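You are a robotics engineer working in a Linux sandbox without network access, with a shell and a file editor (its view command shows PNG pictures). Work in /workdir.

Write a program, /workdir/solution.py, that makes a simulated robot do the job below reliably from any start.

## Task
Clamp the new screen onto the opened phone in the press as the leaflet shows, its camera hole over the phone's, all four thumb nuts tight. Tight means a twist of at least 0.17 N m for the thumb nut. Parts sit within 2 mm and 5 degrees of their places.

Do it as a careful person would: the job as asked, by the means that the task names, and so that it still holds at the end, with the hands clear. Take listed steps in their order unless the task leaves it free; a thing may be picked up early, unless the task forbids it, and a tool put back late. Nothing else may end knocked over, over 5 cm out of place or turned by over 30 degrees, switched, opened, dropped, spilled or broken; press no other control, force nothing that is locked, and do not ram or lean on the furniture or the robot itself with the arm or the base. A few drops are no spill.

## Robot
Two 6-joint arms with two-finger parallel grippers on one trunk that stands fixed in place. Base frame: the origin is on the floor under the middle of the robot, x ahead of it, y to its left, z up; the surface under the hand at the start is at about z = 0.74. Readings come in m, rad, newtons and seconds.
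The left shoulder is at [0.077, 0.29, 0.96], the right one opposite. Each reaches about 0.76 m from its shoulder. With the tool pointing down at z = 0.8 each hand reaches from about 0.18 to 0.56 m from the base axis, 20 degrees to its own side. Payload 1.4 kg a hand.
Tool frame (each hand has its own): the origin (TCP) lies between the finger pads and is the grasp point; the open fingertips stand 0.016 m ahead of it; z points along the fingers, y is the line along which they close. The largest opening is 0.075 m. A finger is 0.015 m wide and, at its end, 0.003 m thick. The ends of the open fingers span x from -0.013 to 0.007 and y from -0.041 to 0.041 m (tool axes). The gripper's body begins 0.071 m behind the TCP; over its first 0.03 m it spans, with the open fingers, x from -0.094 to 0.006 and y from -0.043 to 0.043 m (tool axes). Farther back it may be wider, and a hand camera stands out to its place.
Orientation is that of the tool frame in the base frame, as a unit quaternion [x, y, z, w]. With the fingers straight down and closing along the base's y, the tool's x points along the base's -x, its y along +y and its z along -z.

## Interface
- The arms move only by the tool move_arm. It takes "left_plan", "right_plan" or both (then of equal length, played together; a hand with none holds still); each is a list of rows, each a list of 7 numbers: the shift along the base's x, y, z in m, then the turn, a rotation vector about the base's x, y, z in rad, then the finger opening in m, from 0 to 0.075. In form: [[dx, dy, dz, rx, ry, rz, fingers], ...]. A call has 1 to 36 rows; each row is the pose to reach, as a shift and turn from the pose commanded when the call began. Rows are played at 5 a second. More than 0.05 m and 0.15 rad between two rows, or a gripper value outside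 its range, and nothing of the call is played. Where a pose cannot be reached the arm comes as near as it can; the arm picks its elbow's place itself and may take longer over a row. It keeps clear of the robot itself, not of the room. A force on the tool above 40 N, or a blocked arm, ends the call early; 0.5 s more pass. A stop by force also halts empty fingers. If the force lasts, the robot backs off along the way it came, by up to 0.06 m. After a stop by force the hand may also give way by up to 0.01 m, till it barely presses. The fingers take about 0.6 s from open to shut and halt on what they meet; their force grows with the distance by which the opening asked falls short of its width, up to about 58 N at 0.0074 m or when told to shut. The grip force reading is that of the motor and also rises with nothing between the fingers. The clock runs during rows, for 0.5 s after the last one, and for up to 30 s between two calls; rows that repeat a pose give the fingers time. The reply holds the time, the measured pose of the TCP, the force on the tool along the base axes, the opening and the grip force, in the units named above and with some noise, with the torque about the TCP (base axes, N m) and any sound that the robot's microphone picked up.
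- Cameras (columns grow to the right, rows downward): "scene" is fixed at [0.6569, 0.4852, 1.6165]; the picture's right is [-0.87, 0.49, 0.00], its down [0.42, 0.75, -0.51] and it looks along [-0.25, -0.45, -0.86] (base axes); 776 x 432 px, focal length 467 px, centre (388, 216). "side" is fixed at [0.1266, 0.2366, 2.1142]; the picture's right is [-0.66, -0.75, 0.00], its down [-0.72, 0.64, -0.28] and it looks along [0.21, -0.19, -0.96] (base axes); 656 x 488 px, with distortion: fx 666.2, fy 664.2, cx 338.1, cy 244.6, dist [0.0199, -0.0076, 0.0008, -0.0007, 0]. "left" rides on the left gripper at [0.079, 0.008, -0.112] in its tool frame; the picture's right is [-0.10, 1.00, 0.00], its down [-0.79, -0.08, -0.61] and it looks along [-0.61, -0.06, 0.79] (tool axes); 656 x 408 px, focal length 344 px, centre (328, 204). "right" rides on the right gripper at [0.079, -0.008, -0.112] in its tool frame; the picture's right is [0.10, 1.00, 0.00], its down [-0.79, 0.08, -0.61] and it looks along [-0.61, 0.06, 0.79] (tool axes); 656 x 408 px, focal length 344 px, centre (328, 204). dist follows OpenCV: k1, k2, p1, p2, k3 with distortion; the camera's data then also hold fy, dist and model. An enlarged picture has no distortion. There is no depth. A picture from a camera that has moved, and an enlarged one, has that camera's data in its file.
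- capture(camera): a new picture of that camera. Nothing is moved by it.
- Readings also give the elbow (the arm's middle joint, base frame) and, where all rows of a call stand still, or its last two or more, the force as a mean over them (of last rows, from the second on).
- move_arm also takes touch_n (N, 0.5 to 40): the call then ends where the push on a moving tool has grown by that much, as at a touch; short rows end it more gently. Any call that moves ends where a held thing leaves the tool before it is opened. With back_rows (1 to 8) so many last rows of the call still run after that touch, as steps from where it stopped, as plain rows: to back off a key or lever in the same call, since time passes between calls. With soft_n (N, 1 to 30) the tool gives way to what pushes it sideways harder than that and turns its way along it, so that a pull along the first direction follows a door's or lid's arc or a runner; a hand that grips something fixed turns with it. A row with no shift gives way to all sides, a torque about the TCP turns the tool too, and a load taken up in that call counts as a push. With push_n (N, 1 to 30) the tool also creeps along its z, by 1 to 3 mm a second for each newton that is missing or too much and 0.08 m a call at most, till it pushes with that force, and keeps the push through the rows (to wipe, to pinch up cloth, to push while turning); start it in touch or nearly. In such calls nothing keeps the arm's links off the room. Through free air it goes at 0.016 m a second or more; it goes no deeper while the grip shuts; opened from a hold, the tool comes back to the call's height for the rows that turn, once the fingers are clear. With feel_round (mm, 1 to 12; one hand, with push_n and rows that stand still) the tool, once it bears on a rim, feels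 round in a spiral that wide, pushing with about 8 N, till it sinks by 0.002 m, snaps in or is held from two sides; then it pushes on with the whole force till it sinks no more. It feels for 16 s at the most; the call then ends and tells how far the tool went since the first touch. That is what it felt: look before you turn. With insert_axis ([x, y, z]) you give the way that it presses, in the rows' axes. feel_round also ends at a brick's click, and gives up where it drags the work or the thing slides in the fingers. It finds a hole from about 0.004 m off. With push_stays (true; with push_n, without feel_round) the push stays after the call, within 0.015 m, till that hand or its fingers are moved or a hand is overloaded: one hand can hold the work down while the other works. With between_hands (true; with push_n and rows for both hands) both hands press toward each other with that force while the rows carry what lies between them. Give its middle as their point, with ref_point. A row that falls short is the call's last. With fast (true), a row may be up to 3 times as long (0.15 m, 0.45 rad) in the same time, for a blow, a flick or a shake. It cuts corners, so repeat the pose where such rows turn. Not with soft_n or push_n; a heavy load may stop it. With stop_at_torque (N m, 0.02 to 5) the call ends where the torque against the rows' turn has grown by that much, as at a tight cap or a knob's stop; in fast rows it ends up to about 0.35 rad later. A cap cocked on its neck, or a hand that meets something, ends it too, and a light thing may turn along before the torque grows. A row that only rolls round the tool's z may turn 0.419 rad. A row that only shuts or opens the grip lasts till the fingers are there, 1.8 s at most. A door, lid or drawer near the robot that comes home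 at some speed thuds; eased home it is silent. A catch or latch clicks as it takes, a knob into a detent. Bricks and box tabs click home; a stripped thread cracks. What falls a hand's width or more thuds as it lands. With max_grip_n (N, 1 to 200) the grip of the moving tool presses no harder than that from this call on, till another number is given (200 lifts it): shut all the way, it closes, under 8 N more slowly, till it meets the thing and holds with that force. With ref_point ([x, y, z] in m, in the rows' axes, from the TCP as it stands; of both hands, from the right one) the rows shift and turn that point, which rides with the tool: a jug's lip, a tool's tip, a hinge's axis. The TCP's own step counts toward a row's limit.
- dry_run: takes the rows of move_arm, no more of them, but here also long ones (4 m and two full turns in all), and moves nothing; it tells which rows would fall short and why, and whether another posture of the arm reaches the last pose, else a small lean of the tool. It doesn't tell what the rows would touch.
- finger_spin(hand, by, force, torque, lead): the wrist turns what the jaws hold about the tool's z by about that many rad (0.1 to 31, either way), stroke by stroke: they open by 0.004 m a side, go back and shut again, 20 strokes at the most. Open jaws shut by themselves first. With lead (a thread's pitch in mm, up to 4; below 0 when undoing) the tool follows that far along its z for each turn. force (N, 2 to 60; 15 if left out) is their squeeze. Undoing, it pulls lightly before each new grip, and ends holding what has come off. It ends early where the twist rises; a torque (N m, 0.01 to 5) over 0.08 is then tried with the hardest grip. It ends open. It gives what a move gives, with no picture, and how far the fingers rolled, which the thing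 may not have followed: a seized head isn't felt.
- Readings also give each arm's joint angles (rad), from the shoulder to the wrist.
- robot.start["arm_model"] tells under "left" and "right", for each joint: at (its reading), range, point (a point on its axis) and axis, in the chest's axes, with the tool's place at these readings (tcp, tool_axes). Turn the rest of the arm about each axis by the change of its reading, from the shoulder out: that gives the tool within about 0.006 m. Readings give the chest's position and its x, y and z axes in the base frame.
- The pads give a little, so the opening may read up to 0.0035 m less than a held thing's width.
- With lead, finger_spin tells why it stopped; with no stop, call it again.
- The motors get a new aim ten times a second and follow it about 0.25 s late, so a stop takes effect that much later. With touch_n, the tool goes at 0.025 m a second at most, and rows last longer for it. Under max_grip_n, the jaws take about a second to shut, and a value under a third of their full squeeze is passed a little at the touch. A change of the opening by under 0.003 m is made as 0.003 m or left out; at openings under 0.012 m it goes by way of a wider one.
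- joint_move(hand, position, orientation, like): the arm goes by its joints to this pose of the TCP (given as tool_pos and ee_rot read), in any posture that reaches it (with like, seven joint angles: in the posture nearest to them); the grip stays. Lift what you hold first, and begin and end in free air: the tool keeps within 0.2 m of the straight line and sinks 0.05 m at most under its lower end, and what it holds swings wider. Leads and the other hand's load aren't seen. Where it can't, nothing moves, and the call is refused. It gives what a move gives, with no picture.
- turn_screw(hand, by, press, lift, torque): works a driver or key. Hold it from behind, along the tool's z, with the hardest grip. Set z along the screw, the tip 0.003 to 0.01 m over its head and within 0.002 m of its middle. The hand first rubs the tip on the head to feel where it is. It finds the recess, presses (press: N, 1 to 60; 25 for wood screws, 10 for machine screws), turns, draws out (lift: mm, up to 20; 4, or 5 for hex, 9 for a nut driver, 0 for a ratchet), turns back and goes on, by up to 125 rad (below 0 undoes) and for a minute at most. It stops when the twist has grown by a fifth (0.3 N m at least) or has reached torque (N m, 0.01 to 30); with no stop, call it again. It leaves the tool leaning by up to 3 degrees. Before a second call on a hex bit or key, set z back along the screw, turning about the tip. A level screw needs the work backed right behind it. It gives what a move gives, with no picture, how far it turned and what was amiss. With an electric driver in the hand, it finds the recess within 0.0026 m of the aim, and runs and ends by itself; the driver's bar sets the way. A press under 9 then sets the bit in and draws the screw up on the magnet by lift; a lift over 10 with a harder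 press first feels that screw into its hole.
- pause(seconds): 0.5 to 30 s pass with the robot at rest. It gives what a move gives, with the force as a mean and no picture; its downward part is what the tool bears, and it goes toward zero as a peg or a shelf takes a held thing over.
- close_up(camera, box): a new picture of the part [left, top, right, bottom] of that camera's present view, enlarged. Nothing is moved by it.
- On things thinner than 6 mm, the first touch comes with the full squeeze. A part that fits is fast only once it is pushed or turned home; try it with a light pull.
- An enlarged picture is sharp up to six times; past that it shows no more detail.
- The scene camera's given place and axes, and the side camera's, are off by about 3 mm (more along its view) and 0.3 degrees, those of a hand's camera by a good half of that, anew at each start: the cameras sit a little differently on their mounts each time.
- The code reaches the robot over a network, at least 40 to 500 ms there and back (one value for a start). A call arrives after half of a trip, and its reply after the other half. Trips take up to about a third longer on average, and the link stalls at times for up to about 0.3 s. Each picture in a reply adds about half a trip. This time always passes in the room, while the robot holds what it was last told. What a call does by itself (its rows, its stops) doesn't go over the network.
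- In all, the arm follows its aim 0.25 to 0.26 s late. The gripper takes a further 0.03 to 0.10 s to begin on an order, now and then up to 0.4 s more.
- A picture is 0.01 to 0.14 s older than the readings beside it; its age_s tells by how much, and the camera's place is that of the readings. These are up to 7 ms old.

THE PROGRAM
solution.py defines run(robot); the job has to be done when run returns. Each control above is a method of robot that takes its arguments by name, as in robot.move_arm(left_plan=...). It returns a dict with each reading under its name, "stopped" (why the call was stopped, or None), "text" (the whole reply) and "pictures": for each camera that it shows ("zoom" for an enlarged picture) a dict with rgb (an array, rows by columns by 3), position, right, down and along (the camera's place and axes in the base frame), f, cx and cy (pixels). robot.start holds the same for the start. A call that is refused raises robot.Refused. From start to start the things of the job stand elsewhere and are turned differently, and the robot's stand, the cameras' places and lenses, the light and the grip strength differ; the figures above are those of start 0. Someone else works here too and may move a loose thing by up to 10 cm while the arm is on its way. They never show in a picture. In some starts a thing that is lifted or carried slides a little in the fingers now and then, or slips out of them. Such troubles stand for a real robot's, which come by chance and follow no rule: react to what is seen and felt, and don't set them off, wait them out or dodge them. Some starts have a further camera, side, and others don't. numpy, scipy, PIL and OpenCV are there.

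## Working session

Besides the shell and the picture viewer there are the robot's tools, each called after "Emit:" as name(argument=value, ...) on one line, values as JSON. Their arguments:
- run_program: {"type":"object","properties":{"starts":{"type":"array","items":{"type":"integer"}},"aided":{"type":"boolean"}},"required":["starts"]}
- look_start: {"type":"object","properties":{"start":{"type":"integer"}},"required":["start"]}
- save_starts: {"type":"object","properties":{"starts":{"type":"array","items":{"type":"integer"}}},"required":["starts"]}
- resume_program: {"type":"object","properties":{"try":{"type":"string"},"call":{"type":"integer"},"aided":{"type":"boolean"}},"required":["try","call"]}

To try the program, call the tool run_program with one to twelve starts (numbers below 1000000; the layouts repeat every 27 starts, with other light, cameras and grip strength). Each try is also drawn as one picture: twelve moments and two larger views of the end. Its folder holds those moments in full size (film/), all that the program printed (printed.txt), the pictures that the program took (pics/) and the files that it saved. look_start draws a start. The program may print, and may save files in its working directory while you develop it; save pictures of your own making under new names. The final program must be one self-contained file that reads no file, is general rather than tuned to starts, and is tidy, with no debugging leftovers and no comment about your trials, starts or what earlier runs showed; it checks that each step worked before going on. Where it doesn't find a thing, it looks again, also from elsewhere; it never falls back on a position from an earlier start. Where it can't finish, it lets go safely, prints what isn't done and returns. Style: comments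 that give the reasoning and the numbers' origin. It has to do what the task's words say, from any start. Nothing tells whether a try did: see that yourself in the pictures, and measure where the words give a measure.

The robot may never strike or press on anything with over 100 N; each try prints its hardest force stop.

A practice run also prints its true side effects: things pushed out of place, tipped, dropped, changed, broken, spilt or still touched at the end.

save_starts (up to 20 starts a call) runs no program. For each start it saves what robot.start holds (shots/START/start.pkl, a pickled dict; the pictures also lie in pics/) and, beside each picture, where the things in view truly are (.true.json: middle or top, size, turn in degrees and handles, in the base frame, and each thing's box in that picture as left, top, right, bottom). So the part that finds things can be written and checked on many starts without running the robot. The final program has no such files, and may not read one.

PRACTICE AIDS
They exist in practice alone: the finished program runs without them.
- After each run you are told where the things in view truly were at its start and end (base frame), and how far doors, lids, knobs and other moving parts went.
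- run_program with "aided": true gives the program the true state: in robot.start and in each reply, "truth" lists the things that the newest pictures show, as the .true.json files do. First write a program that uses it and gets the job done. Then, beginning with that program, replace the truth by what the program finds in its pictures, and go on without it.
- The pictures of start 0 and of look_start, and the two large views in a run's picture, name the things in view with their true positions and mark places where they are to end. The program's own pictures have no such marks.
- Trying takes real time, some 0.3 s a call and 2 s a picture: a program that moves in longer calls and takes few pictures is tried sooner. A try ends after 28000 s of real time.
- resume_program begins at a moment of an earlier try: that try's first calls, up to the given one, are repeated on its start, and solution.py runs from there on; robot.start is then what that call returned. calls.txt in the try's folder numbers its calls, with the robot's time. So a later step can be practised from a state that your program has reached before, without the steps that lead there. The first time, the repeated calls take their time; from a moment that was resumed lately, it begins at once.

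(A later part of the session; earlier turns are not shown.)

```bash
cd /workdir && cat src/e_bench.py
```

```text
# ------------------------------------------------------------------------------------------------ the bench

# The turn after which each thing looks the same (0: any turn).
PERIOD = {'bed': np.pi, 'pad': np.pi, 'plate': np.pi, 'phone': 2 * np.pi, 'screen': 2 * np.pi, 'nut': 0,
          'parts tray': np.pi, 'phone tray': 2 * np.pi}
COUNTS = {'bed': 1, 'parts tray': 1, 'phone tray': 1, 'screen': 1, 'phone': 1, 'pad': 1, 'plate': 1, 'nut': 4}
WORK_AREA = (.20, -.55), (.74, .55)       # the part of the table that the arms can work on
SEEN = .40                                # the share of an outline that has to show; chance gives under 0.3


class Thing(Body):
    def __init__(self, kind, pose):
        super().__init__(MODELS[kind], pose)
        self.kind, self.seat = kind, pose if kind == 'bed' else None      # the seat is its pose once it is in the press
        self.low = np.min([solid.low for solid in self.solids], 0)
        self.high = np.max([solid.high for solid in self.solids], 0)

    def loosen(self, shift, angle):
        """Lets fit() move the thing that far (mm, degrees) on its support."""
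        if self.kind == 'bed':              # it is fixed to the table, and all else is measured from it
            return self.expect(self.pose)
        if self.seat:                       # guides and studs hold it there, but a nut goes down as it is turned
            rise = shift if self.kind == 'nut' else .2
            return self.expect(self.seat, spread(np.array([.4, .4, rise]), np.array([.1, .1, .2])))
        # Trays and nuts stand flat; the flat parts may lie on an edge or on each other.
        rise, tilt = (.3, .1) if self.kind in ('nut', 'parts tray', 'phone tray') else (.7 * shift, angle)
        yaw = .01 if self.kind == 'nut' else angle
        self.expect(self.pose, spread(np.array([shift, shift, rise]), np.array([tilt, tilt, yaw])))


class Bench:
    """What is known of the things on the table, and the ways of looking at them."""

    def __init__(self, robot):
        self.robot, self.things = robot, []
        self.arms = [Arm(robot, 'left'), Arm(robot, 'right')]

    def all(self, kind):
        return [thing for thing in self.things if thing.kind == kind]

    def seated(self, kind):
        return [thing for thing in self.all(kind) if thing.seat]

    def loose(self, kind):
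        for thing in self.all(kind):
            if not thing.seat:
                return thing
        raise Trouble(f'no camera shows a loose {kind}')

    def resting(self):
        return [thing for thing in self.things if all(thing is not arm.load for arm in self.arms)]

    @property
    def bed(self):
        if not self.all('bed'):
            raise Trouble('no camera shows the press')
        return self.all('bed')[0]

    def zoom(self, view, points, margin, most):
        """A new picture of the part of a view that holds the points, enlarged `most` times at the most."""
        pixels = np.clip(view.project(points)[0], 0, view.size)
        half = view.size / 2 * np.clip(((np.ptp(pixels, axis=0) + 2 * margin) / view.size).max(), 1 / most, 1)
        middle = np.clip((pixels.min(0) + pixels.max(0)) / 2, half, view.size - half)
        box = [float(edge) for edge in (*(middle - half), *(middle + half))]
        return View(self.robot.close_up(camera=view.name, box=box)['pictures']['zoom'], view.mount, view.lens)

    # Finding things anywhere on the table.

    def scene_view(self):
        picture = self.robot.capture(camera='scene')['pictures']['scene']
        return View(picture, Body([], given_pose(picture)), name='scene')

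    def hand_view(self, arm):
        picture = self.robot.capture(camera=arm.hand)['pictures'][arm.hand]
        return View(picture, Body([], arm.pose), arm.lens, arm.hand)

    def enlarge(self, view, kind, pose):
        """A new, enlarged picture of where a thing may lie."""
        radius = max(solid.radius for solid in MODELS[kind]) + .02
        ring = pose.p + radius * np.array([[np.cos(a), np.sin(a), 0] for a in np.arange(8) * np.pi / 4])
        return self.zoom(view, np.vstack([ring, ring + [0, 0, .03]]), 0, 6 if view.name == 'scene' else 2)

    def floor(self, eye, point):
        """The height at which the line of sight through a point meets the mat, a tray's floor or the press."""
        ray = np.array([point - eye])
        hits = [solid.entry(thing.pose.inv()(eye), ray @ thing.pose.R)[0] for thing in self.things for solid in thing.solids
                if (thing.seat or 'tray' in thing.kind) and solid.hard and min((solid.high - solid.low)[:2]) > .04]
        return max(TABLE, eye[2] + ray[0, 2] * min(hits, default=np.inf))

    def judge(self, view, kind, guess, propped=False):
        """Fits a thing that seems to be at `guess`; returns how well it shows, and the thing.

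        It is taken to lie flat, or else to be `propped` on something, as the screen is on the phone."""
        eye, sight = view.pose.p, guess.p - view.pose.p
        z = TABLE if kind == 'bed' or 'tray' in kind else self.floor(eye, guess.p) + 8 * MM * propped
        thing = Thing(kind, Pose(eye + sight * (z - eye[2]) / sight[2], guess.R))
        rise, tilt = (7, 5) if propped else (1.5, 1) if kind in LEVELS else (.2, .1)
        thing.expect(thing.pose, spread(np.array([4, 4, rise]), np.array([tilt, tilt, .01 if kind == 'nut' else 3])))
        pixel = np.linalg.norm(sight) / view.f
        others = [other for other in self.resting() if 'tray' not in other.kind]
        seek(view, thing, [thing], others, min(pixel / (1.2 * MM), 1), 120 if propped else 60)
        shown = support(fit([view], [thing], others, (3, 1.5)), [thing])
        return shown - .05 * propped, thing         # with more freedom a fit is always a little better

    def find(self, view, kind):
        """Searches a view for the missing things of a kind, and checks each guess in an enlarged picture."""
        z = TABLE + {'screen': 11, 'bed': 0, 'parts tray': 0, 'phone tray': 0}.get(kind, 4) * MM
        turns = (0, np.pi) if PERIOD[kind] > np.pi else (0, np.pi / 2) if kind == 'parts tray' else (0,)
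        lies = (True,) if kind == 'screen' else (False, True) if kind in LEVELS else (False,)
        for guess in sweep(view, MODELS[kind], *WORK_AREA, z, PERIOD[kind], COUNTS[kind] + 3):
            if kind in self.missing() and all(np.linalg.norm(guess.p - thing.pose.p) > .02 for thing in self.all(kind)):
                near = self.enlarge(view, kind, guess)
                shown, thing = max((self.judge(near, kind, guess @ flat(0, 0, 0, yaw), propped)
                                    for yaw in turns for propped in lies), key=lambda result: result[0])
                if kind == 'bed':           # both of its ends look alike; the leaflet has the holes at the far one
                    thing = Thing(kind, flat(*thing.pose.p[:2], TABLE, wrap(thing.pose.yaw, np.pi)))
                if shown > SEEN:
                    self.things.append(thing)

    def missing(self):
        return [kind for kind, count in COUNTS.items() if len(self.all(kind)) < count]

    def survey(self, view):
        for kind in self.missing():
            self.find(view, kind)

    def is_seated(self, view, thing):
        """Whether a view shows a part where it belongs in the press."""
        thing.loosen(1.5, .7)
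        others = [other for other in self.things if other is not thing]
        return support(fit([self.enlarge(view, thing.kind, thing.seat)], [thing], others), [thing]) > .55

    # Seeing where a hand is.

    def calibrate(self, arm):
        """Measures where the hand's camera sits, which is told only to 2 mm, from the fingertips in its picture."""
        picture = self.robot.close_up(camera=arm.hand, box=[164, 90, 492, 294])['pictures']['zoom']
        camera = Body([], arm.given_lens, spread(2.5, .15))
        view, tips = View(picture, camera), Body(fingers(WIDE_OPEN, 'dark'), Pose())
        seek(view, camera, [tips], draws=60)
        shown = support(fit([view], [tips], (), (3, 1.5, 1.5), 2), [tips])
        if shown > SEEN:
            arm.lens = camera.pose
        return shown > SEEN

    def look(self, arm, target=None, focus=(), wide=1):
        """Takes a picture from the hand and fits the held part, the hand itself and the things around it.

        The picture is enlarged on the things in `focus`.  The target is sought over a wider range than the
        others, and everything `wide` times as far as usual.  Returns the things that show."""
        arm.wait()
        if arm.load:
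            arm.load.pose = arm.pose @ arm.grip
        if focus:
            whole = View(self.robot.start['pictures'][arm.hand], Body([], arm.pose), arm.lens, arm.hand)
            view = self.zoom(whole, np.vstack([thing.pose(solid.points) for thing in focus for solid in thing.solids]), 45, 2)
        else:
            view = self.hand_view(arm)
        hand, scale = view.mount, 200 / view.f          # searches run on pictures shrunk to a focal length of 200 px
        hiding, shown = [Rider(fingers(arm.width) + GRIPPER_BODY, hand)], []
        if arm.load:
            # The fingers fix the part sideways; it can slide between them and pivot about their line.  They hide
            # a nut's width, which alone would tell its distance, so that stays as it was grasped.
            slide = np.array([2.5 * wide, .6, .1 if arm.load.kind == 'nut' else 2.5 * wide])
            arm.load.expect(hand.pose @ arm.grip, spread(slide, np.array([1, 3, 1]) * wide, hand.pose.R @ SIGHT))
            seek(view, arm.load, [arm.load], hiding, scale, 100 * wide)
            if support(fit([view], [arm.load], hiding, (3, 1.5, 1.5)), [arm.load]) > SEEN:
                arm.grip, shown = hand.pose.inv() @ arm.load.pose, [arm.load]
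            hiding.append(Rider(arm.load.solids, hand, arm.grip))
        things = [thing for thing in self.resting() if np.linalg.norm(thing.pose.p - hand.pose.p) < .40]
        if things:
            causes = arm.causes(arm.read)
            doubt = wide * np.linalg.cholesky(causes @ arm.doubt @ causes.T + spread(1.5, .4) ** 2)
            hand.expect(hand.pose, doubt)
            for thing in things:
                thing.loosen(1.5, .7)
            seek(view, hand, things, hiding, scale, 200 * wide)
            if target:
                hand.doubt = None
                target.loosen(4 * wide, 2.5 * wide)
                seek(view, target, [target], hiding + [thing for thing in things if thing is not target], scale, 100 * wide)
                hand.doubt = doubt
            outlines = fit([view], things, hiding, (4, 2, 1.5))
            if support(outlines, things) > .35:         # one thing alone may fit by chance, but not all together
                arm.learn(hand.pose, hand.covariance)
                shown += [thing for thing in things if support(outlines, [thing]) > SEEN]
        for thing in things:
            if thing not in shown:
                thing.pose = thing.prior
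        if arm.load:
            arm.load.pose = arm.pose @ arm.grip
        return shown
```

```bash
cd /workdir && cat src/f_plans.py src/h_job.py
```

```text
# -------------------------------------------------------------------------------------------------- planning

def grasp_pose(lean, along, tip):
    """The tool over a part: its fingertips `along` from the middle, their lowest corner `tip` above the underside."""
    return Pose([along - 10 * MM * np.sin(lean), 0, tip + FINGERTIP * np.cos(lean) + HALF_TIP * abs(np.sin(lean))],
                leaning(0, lean))


class Hold:
    """How a kind of part is taken by its sides (sizes in mm, force in N).

    The press is too far off for fingers that point straight down, so they lean, and keep that lean while they
    hold the part.  Each grasp has a cost, since a strong lean gives a poor view and an end gives a poor hold."""

    def __init__(self, kind, width, height, tip, shifts, force):
        self.width, self.height, self.tip, self.force = width * MM, height * MM, tip * MM, force
        self.skin = skin([solid for solid in MODELS[kind] if solid.hard], 6 * MM)
        self.turns = [flat(0, 0, 0, yaw) for yaw in np.arange(0, 2 * np.pi - 1e-6, PERIOD[kind] or 15 * DEG)]
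        choices = [(flip, lean, along) for flip in ((0, np.pi) if len(self.turns) == 1 else (0,))
                   for lean in range(0, 50, 4) for along in shifts]
        self.grasps = [flat(0, 0, 0, flip) @ grasp_pose(lean * DEG, along * MM, tip * MM) for flip, lean, along in choices]
        self.costs = np.array([(lean / 36) ** 4 + (along / 43) ** 2 for _, lean, along in choices])


SHIFTS = (-36, -24, -12, 0, 12, 24)
HOLDS = {'pad': Hold('pad', 59.6, 8, 0, SHIFTS, 25),
         'phone': Hold('phone', 59, 9, 0, SHIFTS, 30),
         'screen': Hold('screen', 59.9, 3, 0, SHIFTS, 30),
         'plate': Hold('plate', 13.7, 36, 18, (-12, 0), 40),
         'nut': Hold('nut', 23.6, 15, 2.5, (0,), 25)}
ROOMS = {2 * MM: 2.5, 5 * MM: .7, 8 * MM: .2, 12 * MM: 0}      # free space beside the fingers, and its cost
REGRASP = 1.5                                                  # the cost of setting a part down on the way


def gap(points, things, limit=15 * MM):
    """How near the points come to the things, if nearer than `limit`."""
    least = limit
    for thing in things:
        local = thing.pose.inv()(points)
        local = local[((local > thing.low - limit) & (local < thing.high + limit)).all(1)]
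        for solid in thing.solids if len(local) else ():
            near = local[((local > solid.low - least) & (local < solid.high + least)).all(1)]
            if solid.hard and len(near):
                least = min(least, solid.distance(near).min())
    return least


def room_at(tool, hold, others):
    """The free space beside each finger; none if the hand is in the way of something.

    The fingertips are meant to end on what the part lies on, so they are tried a little higher."""
    tool, free = tool.raised(2 * MM), 0
    if tool(BODY_SKIN)[:, 2].min() > TABLE + RIM + 5 * MM:
        for room in ROOMS:
            if gap(tool(hand_skin(hold.width + 2 * room)), [other for other in others if 'tray' not in other.kind], MM) <= 0:
                break
            free = room
    return free


class Stop:
    """The best way for an arm to take or leave a part at `pose` with a grasp; alike turns of the part are tried."""

    def __init__(self, arm, hold, grasp, pose, others):
        self.cost = np.inf
        options = [(max(arm.strain(arm.reading_for((pose @ alike @ grasp).raised(lift))) for lift in (0, .03)), alike)
                   for alike in hold.turns]
        for strain, alike in sorted(options, key=lambda option: option[0]):
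            if strain < self.cost:
                room = room_at(pose @ alike @ grasp, hold, others)
                if room and strain + ROOMS[room] < self.cost:
                    self.cost, self.alike, self.pose = strain + ROOMS[room], alike, pose @ alike
                    self.opening = hold.width + room        # half of the room inside the fingers, half outside


def mat_spots(bench, kind):
    """Poses on the free mat, which lies 0.13 to 0.38 m before the bed."""
    return [flat(bench.bed.pose.p[0] - back, y, TABLE, yaw) for back in (.20, .24, .28)
            for y in np.arange(-.30, .31, .06) for yaw in np.arange(0, PERIOD[kind] or 1e-6, 20 * DEG)]


def plan_relief(bench, arm):
    """The Stop on the mat at which an arm can best get rid of what it holds."""
    hold, others = HOLDS[arm.load.kind], bench.resting()
    stops = [Stop(arm, hold, arm.grip.inv(), spot, others) for spot in mat_spots(bench, arm.load.kind)
             if gap(spot(hold.skin), others, .03) > .025]
    stops = [stop for stop in stops if stop.cost < np.inf]
    if not stops:
        raise Trouble(f'there is no room to put the {arm.load.kind} down')
    return min(stops, key=lambda stop: stop.cost + 2 * np.linalg.norm(stop.pose.p - arm.pose.p))


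def plan(bench, thing, goal, aside=False):
    """The first move of the cheapest way to bring a thing to `goal`: the arm, the grasp, and its two Stops.

    Where no arm can do it in one move, or the thing has to go `aside` first, the way leads over the mat."""
    hold, others = HOLDS[thing.kind], [other for other in bench.things if other is not thing]
    ways = [(arm, grasp) for arm in bench.arms for grasp in hold.grasps]
    starts = [Stop(arm, hold, grasp, thing.pose, others) for arm, grasp in ways]
    ends = [Stop(arm, hold, grasp, goal, others) for arm, grasp in ways]
    own = np.tile(hold.costs, 2)
    start, end = (np.array([stop.cost for stop in stops]) for stops in (starts, ends))
    spots = mat_spots(bench, thing.kind)
    lying = [[spot @ alike for alike in hold.turns] for spot in spots]
    p, R = np.array([[pose.p for pose in row] for row in lying]), np.array([[pose.R for pose in row] for row in lying])
    strains = np.array([arm.strain(Pose(p + R @ grasp.p, R @ grasp.R)).min(1) for arm, grasp in ways])
    strains[strains > 1] = np.inf           # there the readings' error is not yet known
    detour = np.array([np.linalg.norm(spot.p - thing.pose.p) + np.linalg.norm(spot.p - goal.p) for spot in spots])
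    while True:
        # What it costs to finish from each spot: first in one move, then in one or two.
        rest = (strains + (own + end)[:, None]).min(0) + REGRASP + detour
        rest = np.minimum(rest, (strains + (own + (strains + rest).min(1))[:, None]).min(0) + REGRASP + detour)
        totals = np.c_[strains + rest, end + (np.inf if aside else 0)] + (own + start)[:, None]
        way, spot = np.unravel_index(totals.argmin(), totals.shape)
        if totals[way, spot] == np.inf:
            raise Trouble(f'no arm can bring the {thing.kind} to its place')
        arm, grasp = ways[way]
        if spot == len(spots):
            return arm, grasp, starts[way], ends[way], True
        stop = Stop(arm, hold, grasp, spots[spot], others)
        if stop.cost < np.inf and gap(stop.pose(hold.skin), others, .03) > .025:
            return arm, grasp, starts[way], stop, False
        strains[:, spot] = np.inf


STROKE_OPENING = 37 * MM                    # between two strokes the fingers clear a nut by 6.5 mm a side
HEADINGS = np.arange(176, -177, -8) * DEG   # clockwise, as seen from above


def plan_strokes(bench, nut, longest):
    """The arm, grasp and first and last heading for a stroke that turns a nut on its stud, up to `longest` degrees."""
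    others, points, strokes = [other for other in bench.things if other is not nut], hand_skin(STROKE_OPENING), []
    for arm in bench.arms:
        for lean in range(0, 50, 4):
            grasp, run = grasp_pose(lean * DEG, 0, 3.5 * MM), []
            for heading in HEADINGS:
                tool = flat(*nut.seat.p[:2], TABLE + NUT_DOWN, heading) @ grasp
                strain = arm.strain(arm.reading_for(tool))
                if strain < 1.5 and gap(tool(points), others, 3 * MM) > 2.5 * MM:
                    run = run[-(longest // 8):] + [(heading, strain)]
                    headings, strains = np.array(run).T
                    strokes.append((len(run) - 2 * (lean / 36) ** 4 - strains.max(), arm, grasp, headings[0], heading))
                else:
                    run = []
    if not any(first - last > 20 * DEG for *_, first, last in strokes):
        raise Trouble('no arm can turn a nut')
    return max(strokes, key=lambda stroke: stroke[0])[1:]


# --------------------------------------------------------------------------------------------------- the job

TRIES = 7                                   # for each step
# One nut alone would only tip the plate, so all four first go down to a third of a turn short of it.
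NUT_NEAR = NUT_DOWN + .25 * MM


class Job(Handler):
    def __init__(self, robot):
        super().__init__(robot)
        self.unsighted = list(self.arms)
        self.unproved = list(range(len(STUDS)))         # the studs whose nuts are not yet known to be tight

    def stud(self, k):
        return self.bed.pose @ Pose([*np.array(STUDS[k]) * MM, NUT_SET_ON])

    def nut_on(self, k):
        return next((nut for nut in self.seated('nut') if np.linalg.norm(nut.seat.p - self.stud(k).p) < .02), None)

    def steps(self):
        """What remains to be done, in the leaflet's order: words, method and argument."""
        nuts = list(enumerate(map(self.nut_on, range(len(STUDS)))))
        return ([(f'sighting in the {arm.hand} hand', self.sight_in, arm) for arm in self.unsighted]
                + [(f'laying in the {kind}', self.stack, kind) for kind in LEVELS if not self.seated(kind)]
                + [(f'setting on nut {k + 1}', self.set_on, k) for k, nut in nuts if not nut]
                + [(f'running down nut {k + 1}', self.run_down, nut) for k, nut in nuts
                   if not nut or nut.seat.p[2] > TABLE + NUT_NEAR + .1 * MM]
                + [(f'tightening nut {k + 1}', self.tighten, k) for k in self.unproved])

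    def clear_hands(self):
        for arm in self.arms:
            self.let_go(arm)
            self.park(arm)

    def take_stock(self):
        """Finds anew all that is not in the press: with the scene camera, and what that misses from the hands."""
        self.clear_hands()
        view = self.scene_view()
        if self.handled and self.handled.seat and not self.is_seated(view, self.handled):
            self.handled.seat = None
        self.things, self.handled = [thing for thing in self.things if thing.seat], None
        self.survey(view)
        for heading in (0, -35 * DEG, 35 * DEG):
            for arm in self.arms:
                if self.missing():
                    log('scout', self.missing())
                    self.take_turn(arm)
                    self.travel(arm, Pose(arm.base * [1, 1, 0] + [.24, -.1 * arm.side, TABLE + .22], leaning(heading, 0)))
                    self.look(arm)
                    self.survey(self.hand_view(arm))
        log('stock', *['%s %s' % (t.kind, pp(t.pose)) for t in self.things if not t.seat and 'tray' not in t.kind])

    def sight_in(self, arm):
        """Learns where the hand's camera sits and how far off the readings are, at a safe height over the bed."""
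        self.calibrate(arm)
        self.take_turn(arm)
        hold, over = HOLDS['pad'], self.bed.pose.raised(.045)
        grasp = min(zip(hold.grasps, hold.costs), key=lambda way: way[1] + arm.strain(over @ way[0]))[0]
        self.travel(arm, self.vantage(over @ grasp))
        self.see(arm, self.bed, zoom=False)
        self.travel(arm, over.raised(.03) @ grasp)
        self.see(arm, self.bed)
        self.unsighted.remove(arm)

    def stack(self, kind):
        if kind == 'phone':
            # The screen starts on the phone or beside it.  From the mat it can be taken with the fingertips flush.
            screen = self.loose('screen')
            if gap(screen.pose(HOLDS['screen'].skin), self.all('phone tray') + self.all('phone')) < 12 * MM:
                self.bring(screen, self.bed.pose.raised(LEVELS['screen']), aside=True)
                self.take_stock()
        self.bring(self.loose(kind), self.bed.pose.raised(LEVELS[kind]))

    def set_on(self, k):
        self.bring(self.loose('nut'), self.stud(k))

    def run_down(self, nut):
        """Spins a nut down with a light grip, which slips at 0.13 N m."""
        spanner, total = Spanner(self, nut, 160), 0
        while nut.seat.p[2] > TABLE + NUT_NEAR + .05 * MM:
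            if total > 20 * np.pi or spanner.strokes > 100:
                raise Trouble('a nut does not go down its stud')
            total += spanner.stroke(2 * np.pi * (nut.seat.p[2] - TABLE - NUT_NEAR) / PITCH, True, 15, .3)[0]
        spanner.leave()

    def tighten(self, k):
        """Turns a nut till it twice holds against 0.3 N m; of that reading, up to 0.1 N m is the joints' friction."""
        spanner, total, holds = Spanner(self, self.nut_on(k), 72), 0, 0
        while holds < 2:
            if spanner.strokes > 15:
                raise Trouble('a nut does not get tight')
            angle, held = spanner.stroke(np.inf if holds == 0 else 30 * DEG, False, 55, .3)
            total, holds = total + angle, holds + 1 if held else 0
        spanner.leave()
        log('tight', k, 'after %.0f' % (total / DEG), [(t['yaw'], t['foot_top_z'][0]) for t in _truth[0] if 'nut' in t['name']])
        self.unproved.remove(k)
        if total > 45 * DEG:                # it has pressed the stack down further, which may have eased the others
            self.unproved = [(k + later) % len(STUDS) for later in range(1, len(STUDS))]

    def work(self):
        tries, muddled = Counter(), True
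        while self.steps() and tries[self.steps()[0][0]] < TRIES:
            words = self.steps()[0][0]
            tries[words] += 1
            try:
                if muddled:
                    self.take_stock()
                words, method, argument = self.steps()[0]
                log('STEP', words)
                method(argument)
                self.handled, muddled = None, False
                dump(self, words.replace(' ', '_'))
            except (Trouble, self.robot.Refused) as trouble:
                log('TROUBLE')
                print(f'Trouble in {words}: {trouble}.')
                muddled = True


def run(robot):
    job = Job(robot)
    job.work()
    for _ in range(3):
        try:
            job.clear_hands()
            break
        except (Trouble, robot.Refused) as trouble:
            print(f'Trouble in clearing the hands: {trouble}.')
    left = [words for words, _, _ in job.steps()]
    print('Not done: ' + ', '.join(left) + '.' if left else 'The screen is clamped on and all four nuts are tight.')
```

```bash
cd /workdir && cat src/g_job.py
```

```text
# -------------------------------------------------------------------------------------------------- handling

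NO_PUSH = np.zeros(3)


class Handler(Bench):
    """Takes parts and puts them down."""

    def __init__(self, robot):
        super().__init__(robot)
        self.handled = None                 # the thing that is being worked on

    def travel(self, arm, goal):
        """Goes up, across and down to `goal`, no higher than needed: a part that slips out should not fall far."""
        points, start, things = hand_skin(arm.opening), arm.pose, self.resting()
        if arm.load:
            points = np.vstack([points, arm.grip(HOLDS[arm.load.kind].skin)])
        for z in TABLE + np.arange(.02, .2, .012):
            up, over = (pose.raised(max(z - pose.p[2], 0)) for pose in (start, goal))
            if all(pose(points)[:, 2].min() > TABLE + 15 * MM and gap(pose(points), things) > 14 * MM
                   for pose in [up] + arm.line(up, over, .015)):
                break
        if up.p[2] > start.p[2]:
            arm.move(up, step=.012)
        if np.linalg.norm(goal.p - start.p) > .1:
            arm.latest = np.zeros(6)
        arm.move(over)
        if over.p[2] > goal.p[2]:
            arm.move(goal, step=.012)

    def park(self, arm):
        if np.linalg.norm(arm.pose.p - arm.rest.p) > .05:
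            self.travel(arm, arm.rest)

    def take_turn(self, arm):
        for other in self.arms:
            if other is not arm:
                self.park(other)

    def see(self, arm, thing, zoom=True):
        """Looks from the hand, and makes sure that the thing and the held part show about where they are expected."""
        wanted = [thing] + [arm.load] * bool(arm.load)
        target = thing if thing.kind == 'nut' or not thing.seat else None
        for focus, wide in [(wanted if zoom else (), 1), ((), 2)]:
            shown = self.look(arm, target, focus, wide)
            shown += [self.bed] * any(part.seat for part in shown)
            lost = [part.kind for part in wanted if part not in shown]
            if not lost:
                return
        raise Trouble(f'the {arm.hand} camera does not show the {lost[0]} where it was')

    def vantage(self, tool):
        """Back along the fingers from a tool pose: safe even if the hand is 20 mm off, and with a wide view."""
        pose = tool @ Pose([.015, 0, -.11])
        return pose.raised(max(TABLE + .12 - pose.p[2], 0))

    def pick(self, arm, thing, grasp, stop):
        hold = HOLDS[thing.kind]
        self.handled, thing.pose = thing, stop.pose
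        self.take_turn(arm)
        arm.opening = min(stop.opening, WIDE_OPEN)
        self.travel(arm, self.vantage(thing.pose @ grasp))
        self.see(arm, thing, zoom=False)
        self.travel(arm, (thing.pose @ grasp).raised(hold.height - hold.tip + .02))
        self.see(arm, thing)
        for _ in range(3):
            arm.move((thing.pose @ grasp).raised(hold.height - hold.tip + 4 * MM), step=.006)
            arm.settle((thing.pose @ grasp).raised(hold.height - hold.tip + 4 * MM), 1.2 * MM, rise=.4)
            self.see(arm, thing)
            if np.linalg.norm(arm.pose.minus(thing.pose @ grasp) * [.5, 1, 0, .03, .03, .03]) < 1.5 * MM:
                break
        tool = thing.pose @ grasp
        if hold.tip:
            arm.move(tool, step=.004)
            arm.settle(tool, 1.2 * MM, rise=1)
        else:
            trays = self.all('parts tray') + self.all('phone tray')
            if any(gap(tool.raised(3 * MM)(hand_skin(arm.opening + more * MM)), trays) <= 0 for more in (-6, 0, 6)):
                # A tray's rim is under a finger: the fingers go down to it, then closer to the part, then on.
                arm.move(tool.raised(max(TABLE + RIM - 1.5 * MM - thing.pose.p[2], 0)), step=.004, push=NO_PUSH)
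                arm.set_fingers(hold.width + 2 * MM)
            arm.touch_down(tool)
        arm.set_fingers(0, hold.force)
        log('  closed', mm([arm.width]), d6(arm.pose.minus(tool)), arm.force)
        if not -4.5 * MM < arm.width - hold.width < 1.5 * MM:
            raise Trouble(f'the fingers did not close on the {thing.kind}')
        arm.load, arm.grip = thing, grasp.inv()
        if thing.kind == 'pad':             # it is squeezed narrower, and would else seem farther from the camera
            thing.solids = pad(arm.width / MM + .5)
        arm.move(arm.pose.raised(.02), step=.005)
        if thing not in self.look(arm, focus=[thing]) and thing not in self.look(arm, wide=2):
            raise Trouble(f'the {thing.kind} does not show in the fingers')
        log('  grip', d6(arm.grip.inv().minus(grasp)))

    def release(self, arm, opening):
        thing = arm.load
        thing.pose = arm.pose @ arm.grip
        arm.set_fingers(opening)
        arm.load, thing.solids = None, MODELS[thing.kind]
        arm.move(arm.pose.raised(.025), step=.006)

    def put_down(self, arm, stop):
        thing = arm.load
        self.travel(arm, stop.pose.raised(.02) @ arm.grip.inv())
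        self.look(arm)
        arm.touch_down(stop.pose @ arm.grip.inv())
        self.release(arm, stop.opening)
        thing.pose = flat(*thing.pose.p[:2], TABLE, thing.pose.yaw)

    def hover(self, arm, pose, within):
        """Brings the held part to a pose over the press, by sight."""
        for _ in range(3):
            arm.move(pose @ arm.grip.inv(), step=.006)
            arm.settle(pose @ arm.grip.inv(), within)
            self.see(arm, self.bed)
            if np.linalg.norm(arm.load.pose.minus(pose) * [1, 1, .7, .03, .06, .06]) < 1.3 * within:
                break
        log('  hover', d6(arm.load.pose.minus(pose)))

    def slide_in(self, arm, goal):
        """Lays a flat part between the guides, which leave it less room than the arm can hit.

        So it goes in with one corner first and is slid against the guides, which then line it up."""
        side, level = arm.side, goal.p[2] - TABLE
        corner = self.bed.pose @ Pose([-63 * MM, side * 30 * MM, level])

        def tilted(ahead, inward, height, pitch, roll):
            shift = np.array([ahead * MM, -side * inward * MM, GUIDE_TOP - level + height * MM])
            return corner @ Pose(shift, turn([-side * roll * DEG, -pitch * DEG, 0])) @ corner.inv() @ goal

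        deep, pitch, roll, down = (-2.8, 3, 6, -1.5) if arm.load.kind == 'screen' else (-7, 5, 10, 0)
        self.travel(arm, tilted(9, 5, 32, pitch, roll) @ arm.grip.inv())
        self.see(arm, self.bed)
        self.hover(arm, tilted(9, 5, 4, pitch, roll), 1.3 * MM)
        for way, push in [((3, 5, deep, pitch, roll), (0, 0, 0)),
                          ((0, 5, deep, pitch, roll), (-1.5, 0, down)),
                          ((0, 4, deep, 0, roll), (-1.2, 0, down)),
                          ((0, 0, deep, 0, roll), (-.6, 1.5, down)),
                          ((0, 0, deep, 0, 0), (-.4, 1.2, down))]:
            arm.move(tilted(*way) @ arm.grip.inv(), step=.005, push=np.array(push) * [1, side, 1])
            self.see(arm, self.bed)
        return goal

    def thread_on(self, arm, goal):
        """Sets the plate or a nut on the studs, and returns where it seems to belong.

        The hand's camera looks nearly level, and may misjudge the studs' distance by 4 mm.  So the part is rubbed
        lightly to and fro on their tops, along the line of sight, till it sinks."""
        part = arm.load
        top = goal.raised(TABLE + STUD_TOP - goal.p[2] - (4 * MM if part.kind == 'plate' else 0))
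        self.travel(arm, top.raised(.02) @ arm.grip.inv())
        self.see(arm, self.bed)
        self.hover(arm, top.raised(3 * MM), .8 * MM)
        sight = (top.p - (arm.pose @ arm.lens).p) * [1, 1, 0]
        for along in (0, 2, 4, 6, 3, 0, -2, -4, -1, 2, 5):
            pose = Pose(top.p + along * MM * sight / np.linalg.norm(sight), top.R)
            arm.move(pose.raised(-1.5 * MM) @ arm.grip.inv(), step=.0015, push=np.array([0, 0, -.7]))
            if along in (6, -4):
                self.see(arm, self.bed)
            log('  rub', along, d6((arm.pose @ arm.grip).minus(top)), arm.force)
            if (arm.pose @ arm.grip).p[2] < top.p[2] - 2.7 * MM:
                break
        return Pose([*(arm.pose @ arm.grip).p[:2], goal.p[2]], goal.R)

    def insert(self, arm, stop):
        """Puts the held part into the press, and lets go only when it is seen to be down all round."""
        thing = arm.load
        way, play, height = {'nut': (self.thread_on, 6.5, 1.5), 'plate': (self.thread_on, 3, 2.5)}.get(
            thing.kind, (self.slide_in, 3, 1.6))
        for _ in range(3):
            arm.touch_down(way(arm, stop.pose) @ arm.grip.inv())
            self.see(arm, self.bed)
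            miss = thing.pose.p - stop.pose.p
            corners = thing.pose(np.array(CORNERS) @ np.diag(thing.high)[:2])[:, 2] - stop.pose.p[2]
            log('  end', d6(thing.pose.minus(stop.pose)), mm(corners), arm.force, tr(thing.kind)[:4] if thing.kind != 'nut' else '')
            if np.linalg.norm(miss[:2]) < play * MM and (miss[2] if thing.kind == 'nut' else corners.max()) < height * MM:
                break
        else:
            raise Trouble(f'the {thing.kind} does not go down in the press')
        self.release(arm, stop.opening)
        thing.pose = thing.seat = stop.pose
        self.see(arm, thing)
        log('  placed', d6(thing.pose.minus(stop.pose)))

    def bring(self, thing, goal, aside=False):
        """Brings a part to its place in the press, or for now `aside` to the mat."""
        for _ in range(4):
            arm, grasp, start, end, final = plan(self, thing, goal, aside)
            log('plan', thing.kind, describe((arm, grasp, start, end, final)))
            self.pick(arm, thing, grasp, start)
            if final:
                return self.insert(arm, end)
            self.put_down(arm, end)
            if aside:
                return
        raise Trouble(f'no way to the press was found for the {thing.kind}')

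    def let_go(self, arm):
        """After a mishap: frees the hand without dropping anything."""
        arm.wait()
        if arm.load and abs(arm.width - HOLDS[arm.load.kind].width) < 6 * MM:
            self.put_down(arm, plan_relief(self, arm))
        elif arm.opening == 0 and arm.width > 3 * MM:
            arm.set_fingers(arm.width + 12 * MM)
        arm.load = None
        if arm.pose.p[2] < TABLE + .09:
            arm.move(arm.pose.raised(.04), step=.008)


class Spanner:
    """A hand that turns a nut on its stud stroke by stroke.  It leans, so it goes round the nut as on a cone."""

    def __init__(self, handler, nut, longest):
        self.handler, self.nut, handler.handled = handler, nut, nut
        self.arm, self.grasp, self.first, self.last = plan_strokes(handler, nut, longest)
        self.heading, self.strokes = self.first, 0
        log('strokes', self.arm.hand, 'lean %.0f' % (np.arccos(-self.grasp.R[2, 2]) / DEG), dg([self.first, self.last]))
        handler.take_turn(self.arm)
        self.arm.opening = STROKE_OPENING
        for heading in np.linspace(self.last, self.first, 3):       # the readings' error changes on the way
            handler.travel(self.arm, self.tool(heading).raised(.03))
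            self.gauge()
        self.arm.move(self.tool(self.first), step=.006)

    def tool(self, heading):
        return flat(*self.nut.seat.p, heading) @ self.grasp

    def gauge(self):
        """Looks at the nut's height.  Counting turns is more exact, unless the nut has not followed the fingers."""
        self.handler.see(self.arm, self.nut)
        log('  gauge', mm(self.nut.pose.p - self.nut.seat.p), mm([self.nut.seat.p[2] - TABLE]), nut_yaw(self.nut))
        if abs(self.nut.pose.p[2] - self.nut.seat.p[2]) > .8 * MM:
            self.nut.seat = flat(*self.nut.seat.p[:2], TABLE + np.clip(self.nut.pose.p[2] - TABLE, NUT_DOWN, NUT_SET_ON))

    def swing(self, end, brisk, **options):
        """Goes round to the heading `end`, by 17 or 4 degrees a row; brisk rows start and end gently."""
        count = int(abs(end - self.heading) / (17 if brisk else 4) / DEG) + 1
        shares = np.linspace(0, 1, count + 1 + brisk)[1:]
        shares -= brisk * np.sin(2 * np.pi * shares) / 12
        whole = self.arm.move(*[self.tool(self.heading + (end - self.heading) * share) for share in shares],
                              step=.15, fast=brisk, **options)
        self.heading = end + wrap((self.arm.pose @ self.grasp.inv()).yaw - end)
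        return whole

    def stroke(self, most, brisk, force, torque):
        """Shuts the fingers and turns by `most` at the most.  Returns how far, and whether the nut held against it."""
        arm, nut = self.arm, self.nut
        if self.strokes:
            self.swing(self.first, True)
        if self.strokes % 6 == 0:
            self.gauge()
            arm.settle(self.tool(self.first), 2 * MM, rise=1)
        before = arm.pose.minus(self.tool(self.first))
        arm.opening, self.strokes = 0, self.strokes + 1
        whole = self.swing(max(self.last, self.first - most), brisk, push=NO_PUSH, stop_at_torque=torque, max_grip_n=force)
        angle = self.first - self.heading
        if not brisk or not whole or self.strokes % 6 == 1: log('  stroke %.0f' % (angle / DEG), whole, d6(before), 'end', d6(arm.pose.minus(self.tool(self.heading))), mm([arm.width]), _robot[0][arm.hand + '_grip_force'], arm.force, arm.torque * 100, nut_yaw(nut))
        if not -4.5 * MM < arm.width - HOLDS['nut'].width < 1.5 * MM:
            raise Trouble('the fingers did not close on a nut')
        nut.seat = nut.seat.raised(max(-PITCH * angle / (2 * np.pi), TABLE + NUT_DOWN - nut.seat.p[2]))
        arm.opening = STROKE_OPENING
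        return angle, not whole or arm.torque[2] > .75 * torque       # weak fingers slip before the stop is reached

    def leave(self):
        self.arm.move(self.arm.pose.raised(.025), step=.006)
        self.gauge()
```

```bash
cd /workdir && cat dev/debug.py dev/full.py dev/build.sh dev/lib.py dev/tools.py dev/v.py dev/ed.py; ls runs | tail -30
```

```text
# ======== development hooks ========
import time as _time, os as _os
_T0=_time.time(); _count=[0]; _robot=[None]; _truth=[[]]; _clock=[0]
SAVE=True; LOOKLOG=[True]
def log(*a):
    with open('log.txt','a') as f: print('[%4.0f|%3d|%4.0fs]'%(_time.time()-_T0,_count[0],_clock[0]),*a,file=f)
_print=print
def print(*a,**k):
    _print(*a,**k)
    if 'file' not in k: log('PRINT',*a)
class Spy:
    def __init__(s,r): s._r=r; s.start=r.start; s.Refused=r.Refused
    def __getattr__(s,n):
        f=getattr(s._r,n)
        def g(**k):
            _count[0]+=1; rep=f(**k)
            if 'truth' in rep and rep['truth']: _truth[0]=rep['truth']
            _clock[0]=rep.get('time_s',_clock[0]); _robot[0]=rep if n=='move_arm' else _robot[0]
            if n=='move_arm':
                extra=[l for l in rep['text'].split('\n') if l.strip() and not l.startswith(('left_','right_','chest','time_s')) and 'joints allow' not in l]
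                if rep['stopped'] or any(w in ' '.join(extra) for w in('sound','reach','short','heard')): log('   reply:',rep['stopped'],extra)
            return rep
        return g
_last=[None]
_fit=fit
def fit(views,bodies,hiding=(),widths=(6,3,1.5),spacing=4.0):
    o=_fit(views,bodies,hiding,widths,spacing)
    if spacing<=4: _last.append(o); del _last[:-3]
    return o
def _save(name,outs):
    if not SAVE: return
    im=outs[0].view.rgb[...,::-1].astype(np.uint8).copy()
    for o in outs:
        gap,like=o.match(2); px=o.view.project(o.points())[0]
        for p,l in zip(px,like): cv2.circle(im,tuple(int(v) for v in np.round(p*16)),14,(0,int(255*min(1,1.5*l)),int(255*max(0,1-1.5*l))),-1,cv2.LINE_AA,4)
    cv2.imwrite('v%03d_%s.jpg'%(_count[0],name),im)
def mm(v): return '('+' '.join('%.1f'%(x*1000) for x in v)+')'
def dg(v): return '('+' '.join('%.1f'%(x/DEG) for x in v)+')'
def d6(v): return mm(v[:3])+dg(v[3:])
def pp(P): return mm(P.p-[0,0,TABLE])+'y%.1f t%.1f'%(P.yaw/DEG,P.tilt/DEG)
_judge=Bench.judge; _J=[]
def judge(s,view,kind,pose,propped=False):
    r=_judge(s,view,kind,pose,propped); _J.append((r[0],propped,_last[-1])); return r
Bench.judge=judge
_find=Bench.find
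def find(s,view,kind):
    del _J[:]; n=len(s.things); _find(s,view,kind)
    log('find',view.name,kind,' '.join('%.2f%s'%(v,'p'*p) for v,p,_ in _J),*[pp(t.pose) for t in s.things[n:]])
    if _J and (kind in LEVELS or len(s.things)==n): _save('j_'+kind.replace(' ',''),max(_J,key=lambda j:j[0])[2])
Bench.find=find
_iss=Bench.is_seated
def is_seated(s,view,thing):
    r=_iss(s,view,thing); log('is_seated',thing.kind,r,'%.2f'%support(_last[-1],[thing])); _save('seated',_last[-1]); return r
Bench.is_seated=is_seated
_cal=Bench.calibrate
def calibrate(s,arm):
    r=_cal(s,arm); log('calibrate',arm.hand,r,d6(arm.lens.minus(arm.given_lens))); _save('cal',_last[-1]); return r
Bench.calibrate=calibrate
_look=Bench.look
def look(s,arm,target=None,focus=(),wide=1):
    before=arm.pose; g0=arm.grip; t=_time.time(); r0=arm.read
    r=_look(s,arm,target,focus,wide)
    outs=[o[0] for o in _last if o and o[0].view is _last[-1][0].view]
    o=_last[-1]; B=o[0].bodies; sup={b:support(o,[b]) for b in B}
    ld=[support([x],[arm.load]) for x in outs if arm.load in x.bodies]
    log('look',arm.hand[0],'W'*(wide>1),'all %.2f'%support(o,B),'surp',d6(arm.pose.minus(before)-arm.read.minus(r0)),'err',d6(arm.pose.minus(arm.read)),' '.join('%s:%.2f'%(getattr(th,'kind','?')[:5],v) for th,v in sup.items() if v>0),('LOAD %.2f '%ld[-1]+d6(arm.grip.minus(g0)) if arm.load and g0 and ld else ''),'%.1fs'%(_time.time()-t))
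    _save('look',outs); return r
Bench.look=look
def tr(name): return [(t['centre'],t['yaw']+90,t['tilt'],t['foot_top_z']) for t in _truth[0] if name in t['name']]

np.set_printoptions(precision=1,suppress=True,linewidth=200)
def describe(r):
    arm,g,a,b,final=r; t=a.pose@g
    lean=np.arccos(-g.R[2,2]); al=(g.p[0]+10*MM*g.R[0,2])*np.sign(-g.R[0,0])
    return '%s lean %2.0f along %3.0f hd %4.0f c %.1f o%2.0f -> (%.2f %.2f %4.0f) c %.1f o%2.0f'%(arm.hand[0],lean/DEG,al/MM,np.arctan2(-t.R[0,1],t.R[1,1])/DEG,a.cost,a.opening/MM,*b.pose.p[:2],b.pose.yaw/DEG,b.cost,b.opening/MM)
import pickle as _pk
def dump(B,name):
    st=dict(things=[(t.kind,t.pose.p,t.pose.R,t.seat and (t.seat.p,t.seat.R)) for t in B.things],
      arms=[{k:((v.p,v.R) if isinstance(v,Pose) else v) for k,v in a.__dict__.items() if k not in('robot','load','grip')} for a in B.arms],call=_count[0],
      unsighted=[B.arms.index(a) for a in B.unsighted],unproved=list(B.unproved))
    if not _os.path.exists('state_start.pkl'): _pk.dump({k:v for k,v in B.robot.start.items() if k!='truth'},open('state_start.pkl','wb'))
    _pk.dump(st,open('state_%d.pkl'%_count[0],'wb')); log('DUMP',name)
def restore(robot,run,call):
    import glob; run=glob.glob('/workdir/runs/%s*'%run)[0]
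    st=_pk.load(open(run+'/state_%d.pkl'%call,'rb')); R=Spy(robot); R.start=_pk.load(open(run+'/state_start.pkl','rb'))
    B=Job(R); _count[0]=st['call']
    for k,p,Rm,seat in st['things']:
        t=Thing(k,Pose(p,Rm)); t.seat=seat and Pose(*seat); B.things.append(t)
    for a,d in zip(B.arms,st['arms']): a.__dict__.update({k:(Pose(*v) if isinstance(v,tuple) else v) for k,v in d.items()})
    B.unsighted=[B.arms[i] for i in st['unsighted']]; B.unproved=st['unproved']
    return B
def nut_yaw(nut):
    c=[t for t in _truth[0] if 'nut' in t['name']]
    if not c: return ''
    t=min(c,key=lambda t:np.linalg.norm(np.array(t['centre'][:2])-nut.pose.p[:2])); return 'T %s %s'%(t['yaw'],t['foot_top_z'][0])
_run=run
def run(robot):
    try: _run(Spy(robot))
    except Exception:
        import traceback; log('CRASH',traceback.format_exc()); raise
    log('END cpu %.0f'%_time.process_time())
#!/bin/bash
# build.sh [experiment.py]: with an argument, a development build with hooks
cd /workdir
if [ -z "$1" ]; then cat src/[a-z]_*.py > solution.py; else cat src/[a-z]_*.py dev/debug.py "$1" > solution.py; fi
python3 -m py_compile solution.py
import glob as _g
for _f in sorted(_g.glob('/workdir/src/[a-z]_*.py'))+['/workdir/dev/tools.py']: exec(compile(open(_f).read(),_f,'exec'))
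import json,pickle,time,glob
np.set_printoptions(precision=2,suppress=True,linewidth=200)
def draw(outlines, scale=1, width=2):
    T = []
    for o in outlines:
        im = cv2.resize(o.view.rgb[..., ::-1].astype(np.uint8), None, fx=scale, fy=scale, interpolation=cv2.INTER_CUBIC)
        gap, like = o.match(width); px=o.view.project(o.points())[0]
        for p, l in zip(px, like):
            cv2.circle(im, tuple(int(v) for v in np.round(((p + .5) * scale - .5) * 16)), 12, (0, int(255 * min(1, 1.5 * l)), int(255 * max(0, 1 - 1.5 * l))), -1, cv2.LINE_AA, 4)
        T.append(im)
    return T
def grid(T, cols=2, out='/workdir/dev/m.png'):
    h, w = max(t.shape[0] for t in T), max(t.shape[1] for t in T)
    T = [cv2.copyMakeBorder(t, 0, h - t.shape[0], 0, w - t.shape[1], cv2.BORDER_CONSTANT) for t in T]
    while len(T) % cols: T.append(T[0] * 0)
    cv2.imwrite(out, np.vstack([np.hstack(T[i:i + cols]) for i in range(0, len(T), cols)]))
def load(path):
    d = json.load(open(path[:-4] + '.json')); d['rgb'] = cv2.imread(path)[..., ::-1]; return d
NAMES={'bed':'press bed','pad':'press pad','plate':'press plate','phone':'opened phone','screen':'rimmed','nut':'nut'}
def true_poses(T,kind):
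    out=[]
    for t in T:
        k=[k for k,n in NAMES.items() if n in t['name']]
        if 'tray' in t['name']: k=['parts tray' if t['size'][1]>.21 else 'phone tray']
        if k==[kind]:
            p=flat(*t['centre'][:2],t['foot_top_z'][0],(t['yaw']+90)*DEG); p.true_tilt=t['tilt']; p.top=t['foot_top_z'][1]
            if all(np.linalg.norm(p.p-o.p)>.01 for o in out): out.append(p)
    return out
def all_truth(s):
    T=[]
    for f in glob.glob(f'/workdir/shots/{s}/pics/*.true.json'): T+=json.load(open(f))['things']
    return T
import sys,glob,cv2,numpy as np
run=glob.glob('/workdir/runs/%s*'%sys.argv[1])[0]; f=sorted(glob.glob(run+'/v*.jpg'),key=lambda x:int(x.split('/v')[-1].split('_')[0]))
T=[]
for n in map(int,sys.argv[2:]):
    p=min(f,key=lambda x:abs(int(x.split('/v')[-1].split('_')[0])-n)); im=cv2.resize(cv2.imread(p),(656,408)); cv2.putText(im,p.split('/')[-1][:-4],(4,400),0,.5,(0,255,255),1); T.append(im)
if len(T)%2 and len(T)>1: T.append(T[0]*0)
cv2.imwrite('/workdir/dev/m.png',T[0] if len(T)==1 else np.vstack([np.hstack(T[i:i+2]) for i in range(0,len(T),2)]))
def sub(path, old, new, count=1):
    path='/workdir/src/'+path if '/' not in path else path
    s=open(path).read(); assert s.count(old)>=1, (path, old); open(path,'w').write(s.replace(old,new,count))
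def between(path, start, end, new):
    path='/workdir/src/'+path if '/' not in path else path
    s=open(path).read(); a=s.index(start); b=s.index(end,a) if end else len(s); open(path,'w').write(s[:a]+new+s[b:])
017_start7
018_start7
019_start7
020_start0
020_start7
021_start7
022_start7
023_start7
024_start0
025_start0
025_start7
026_start0
027_start0
028_start27
029_start5
030_start5
031_start5
032_start5
033_start5
034_start5
035_start5
036_start5
037_start1
037_start11
037_start13
037_start16
037_start2
037_start3
037_start7
037_start9
```

View /workdir/start0/pics/000_scene.png

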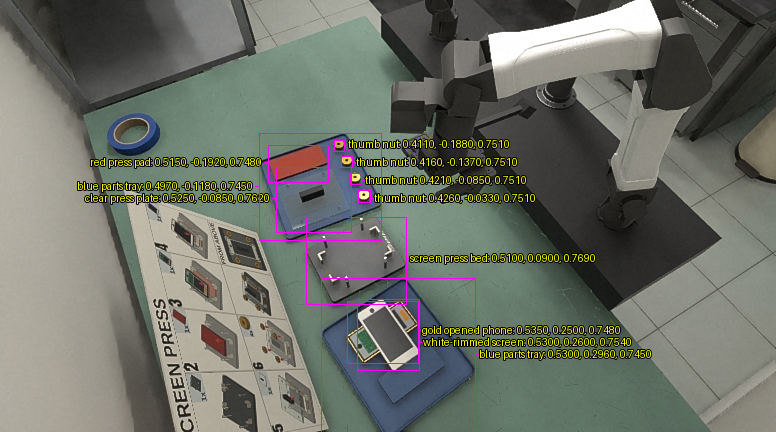

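```bash
cd /workdir && grep -n "STEP\|TROUBLE\|PRINT\|END\|stock\|find" runs/037_start11/log.txt | cut -c1-220 | head -60; ls shots | tr '\n' ' '
```

```text
1:[  10|  6|   9s] find scene bed 0.64 (553.1 -66.3 0.0)y0.1 t0.0
2:[  12|  7|   9s] find scene parts tray 0.44 0.46 (535.6 -265.1 -0.1)y-179.2 t0.1
3:[  18| 11|   9s] find scene phone tray 0.39 0.38 0.38 0.38 0.36 0.35 0.32 0.31
4:[  20| 12|   9s] find scene screen 0.82p 0.92p (588.7 221.0 5.7)y-10.6 t11.0
5:[  23| 13|   9s] find scene phone 0.90 0.84p 0.63 0.56p (562.9 103.6 -0.1)y-1.5 t0.4
6:[  24| 14|   9s] find scene pad 0.93 0.88p (561.2 -336.9 2.5)y1.1 t0.7
7:[  26| 15|   9s] find scene plate 0.81 0.76p (559.5 -229.0 1.9)y1.0 t0.5
8:[  30| 19|   9s] find scene nut 0.65 0.68 0.65 0.64 (454.8 -189.9 3.9)y0.0 t0.0 (455.8 -241.6 4.0)y-0.0 t0.0 (457.4 -345.1 4.1)y0.0 t0.0 (456.5 -293.2 4.0)y0.0 t0.0
11:[  41| 27|  21s] find left phone tray 0.38 0.30 0.29 0.38 0.32 0.29 0.29 0.32
14:[  57| 36|  31s] find right phone tray 0.23 0.27 0.27 0.22 0.33 0.33 0.32 0.33
17:[  70| 45|  42s] find left phone tray 0.39 0.32 0.32 0.39 0.39 0.32 0.29 0.29
20:[  84| 54|  53s] find right phone tray 0.31 0.28 0.29 0.30 0.30 0.29 0.28 0.32
23:[  96| 63|  64s] find left phone tray 0.36 0.33 0.33 0.37 0.37 0.33 0.30 0.31
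26:[ 108| 71|  74s] find right phone tray 0.34 0.29 0.35 0.37 0.40 0.40 (525.7 -267.4 -0.0)y-179.0 t0.0
27:[ 108| 71|  74s] stock screen (589.6 220.8 6.0)y-10.6 t10.9 phone (562.6 103.9 -0.3)y-1.7 t0.2 pad (561.6 -338.8 3.0)y0.9 t0.6 plate (560.0 -230.2 1.9)y0.9 t0.3 nut (454.7 -190.1 3.9)y0.0 t0.0 nut (455.3 -242.4 3.9)y-
28:[ 108| 71|  74s] STEP sighting in the left hand
33:[ 120| 79|  91s] STEP sighting in the right hand
38:[ 134| 87| 107s] STEP laying in the pad
59:[ 224|139| 170s] STEP laying in the phone
80:[ 315|188| 235s] STEP laying in the screen
102:[ 406|250| 304s] STEP laying in the plate
125:[ 490|302| 374s] STEP setting on nut 1
144:[ 561|351| 430s] STEP setting on nut 2
161:[ 617|387| 472s] STEP setting on nut 3
180:[ 689|434| 526s] STEP setting on nut 4
197:[ 750|470| 571s] STEP running down nut 1
220:[ 963|547| 749s] STEP running down nut 2
240:[1156|594| 877s] STEP running down nut 3
260:[1415|649|1022s] STEP running down nut 4
271:[1455|670|1054s] TROUBLE
272:[1455|670|1054s] PRINT Trouble in running down nut 4: the fingers did not close on a nut.
274:[1470|677|1064s] find scene parts tray 0.44 0.47 (535.6 -264.9 -0.1)y-179.2 t0.1
275:[1476|681|1064s] find scene phone tray 0.33 0.26 0.25 0.32 0.34 0.34 0.30 0.30
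278:[1486|689|1071s] find left phone tray 0.32 0.28 0.28 0.32 0.29 0.32 0.32 0.29
281:[1496|695|1081s] find right phone tray 0.59 0.47 (565.0 146.7 -0.1)y-1.8 t0.1
282:[1496|695|1081s] stock
283:[1496|695|1081s] STEP running down nut 4
297:[1607|726|1156s] TROUBLE
298:[1607|726|1156s] PRINT Trouble in running down nut 4: the fingers did not close on a nut.
300:[1625|733|1166s] find scene parts tray 0.44 0.47 (535.6 -264.9 -0.1)y-179.2 t0.1
301:[1632|737|1166s] find scene phone tray 0.33 0.25 0.25 0.32 0.34 0.34 0.30 0.30
304:[1643|745|1174s] find left phone tray 0.32 0.29 0.28 0.32 0.29 0.31 0.31 0.29
307:[1653|751|1183s] find right phone tray 0.64 0.51 (564.9 147.0 -0.1)y-1.8 t0.1
308:[1653|751|1183s] stock
309:[1653|751|1183s] STEP running down nut 4
326:[1792|786|1273s] STEP tightening nut 1
346:[1855|809|1316s] STEP tightening nut 2
365:[1911|833|1359s] STEP tightening nut 3
384:[1960|857|1399s] STEP tightening nut 4
403:[2013|881|1442s] STEP tightening nut 1
421:[2039|900|1468s] STEP tightening nut 2
439:[2070|921|1497s] STEP tightening nut 3
457:[2103|945|1534s] PRINT The screen is clamped on and all four nuts are tight.
458:[2103|945|1534s] END cpu 104
0 1 10 11 12 13 14 15 16 17 18 19 2 27 28 29 3 30 31 32 33 34 35 36 37 38 39 4 40 41 42 43 44 45 46 5 6 7 8 9 
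```

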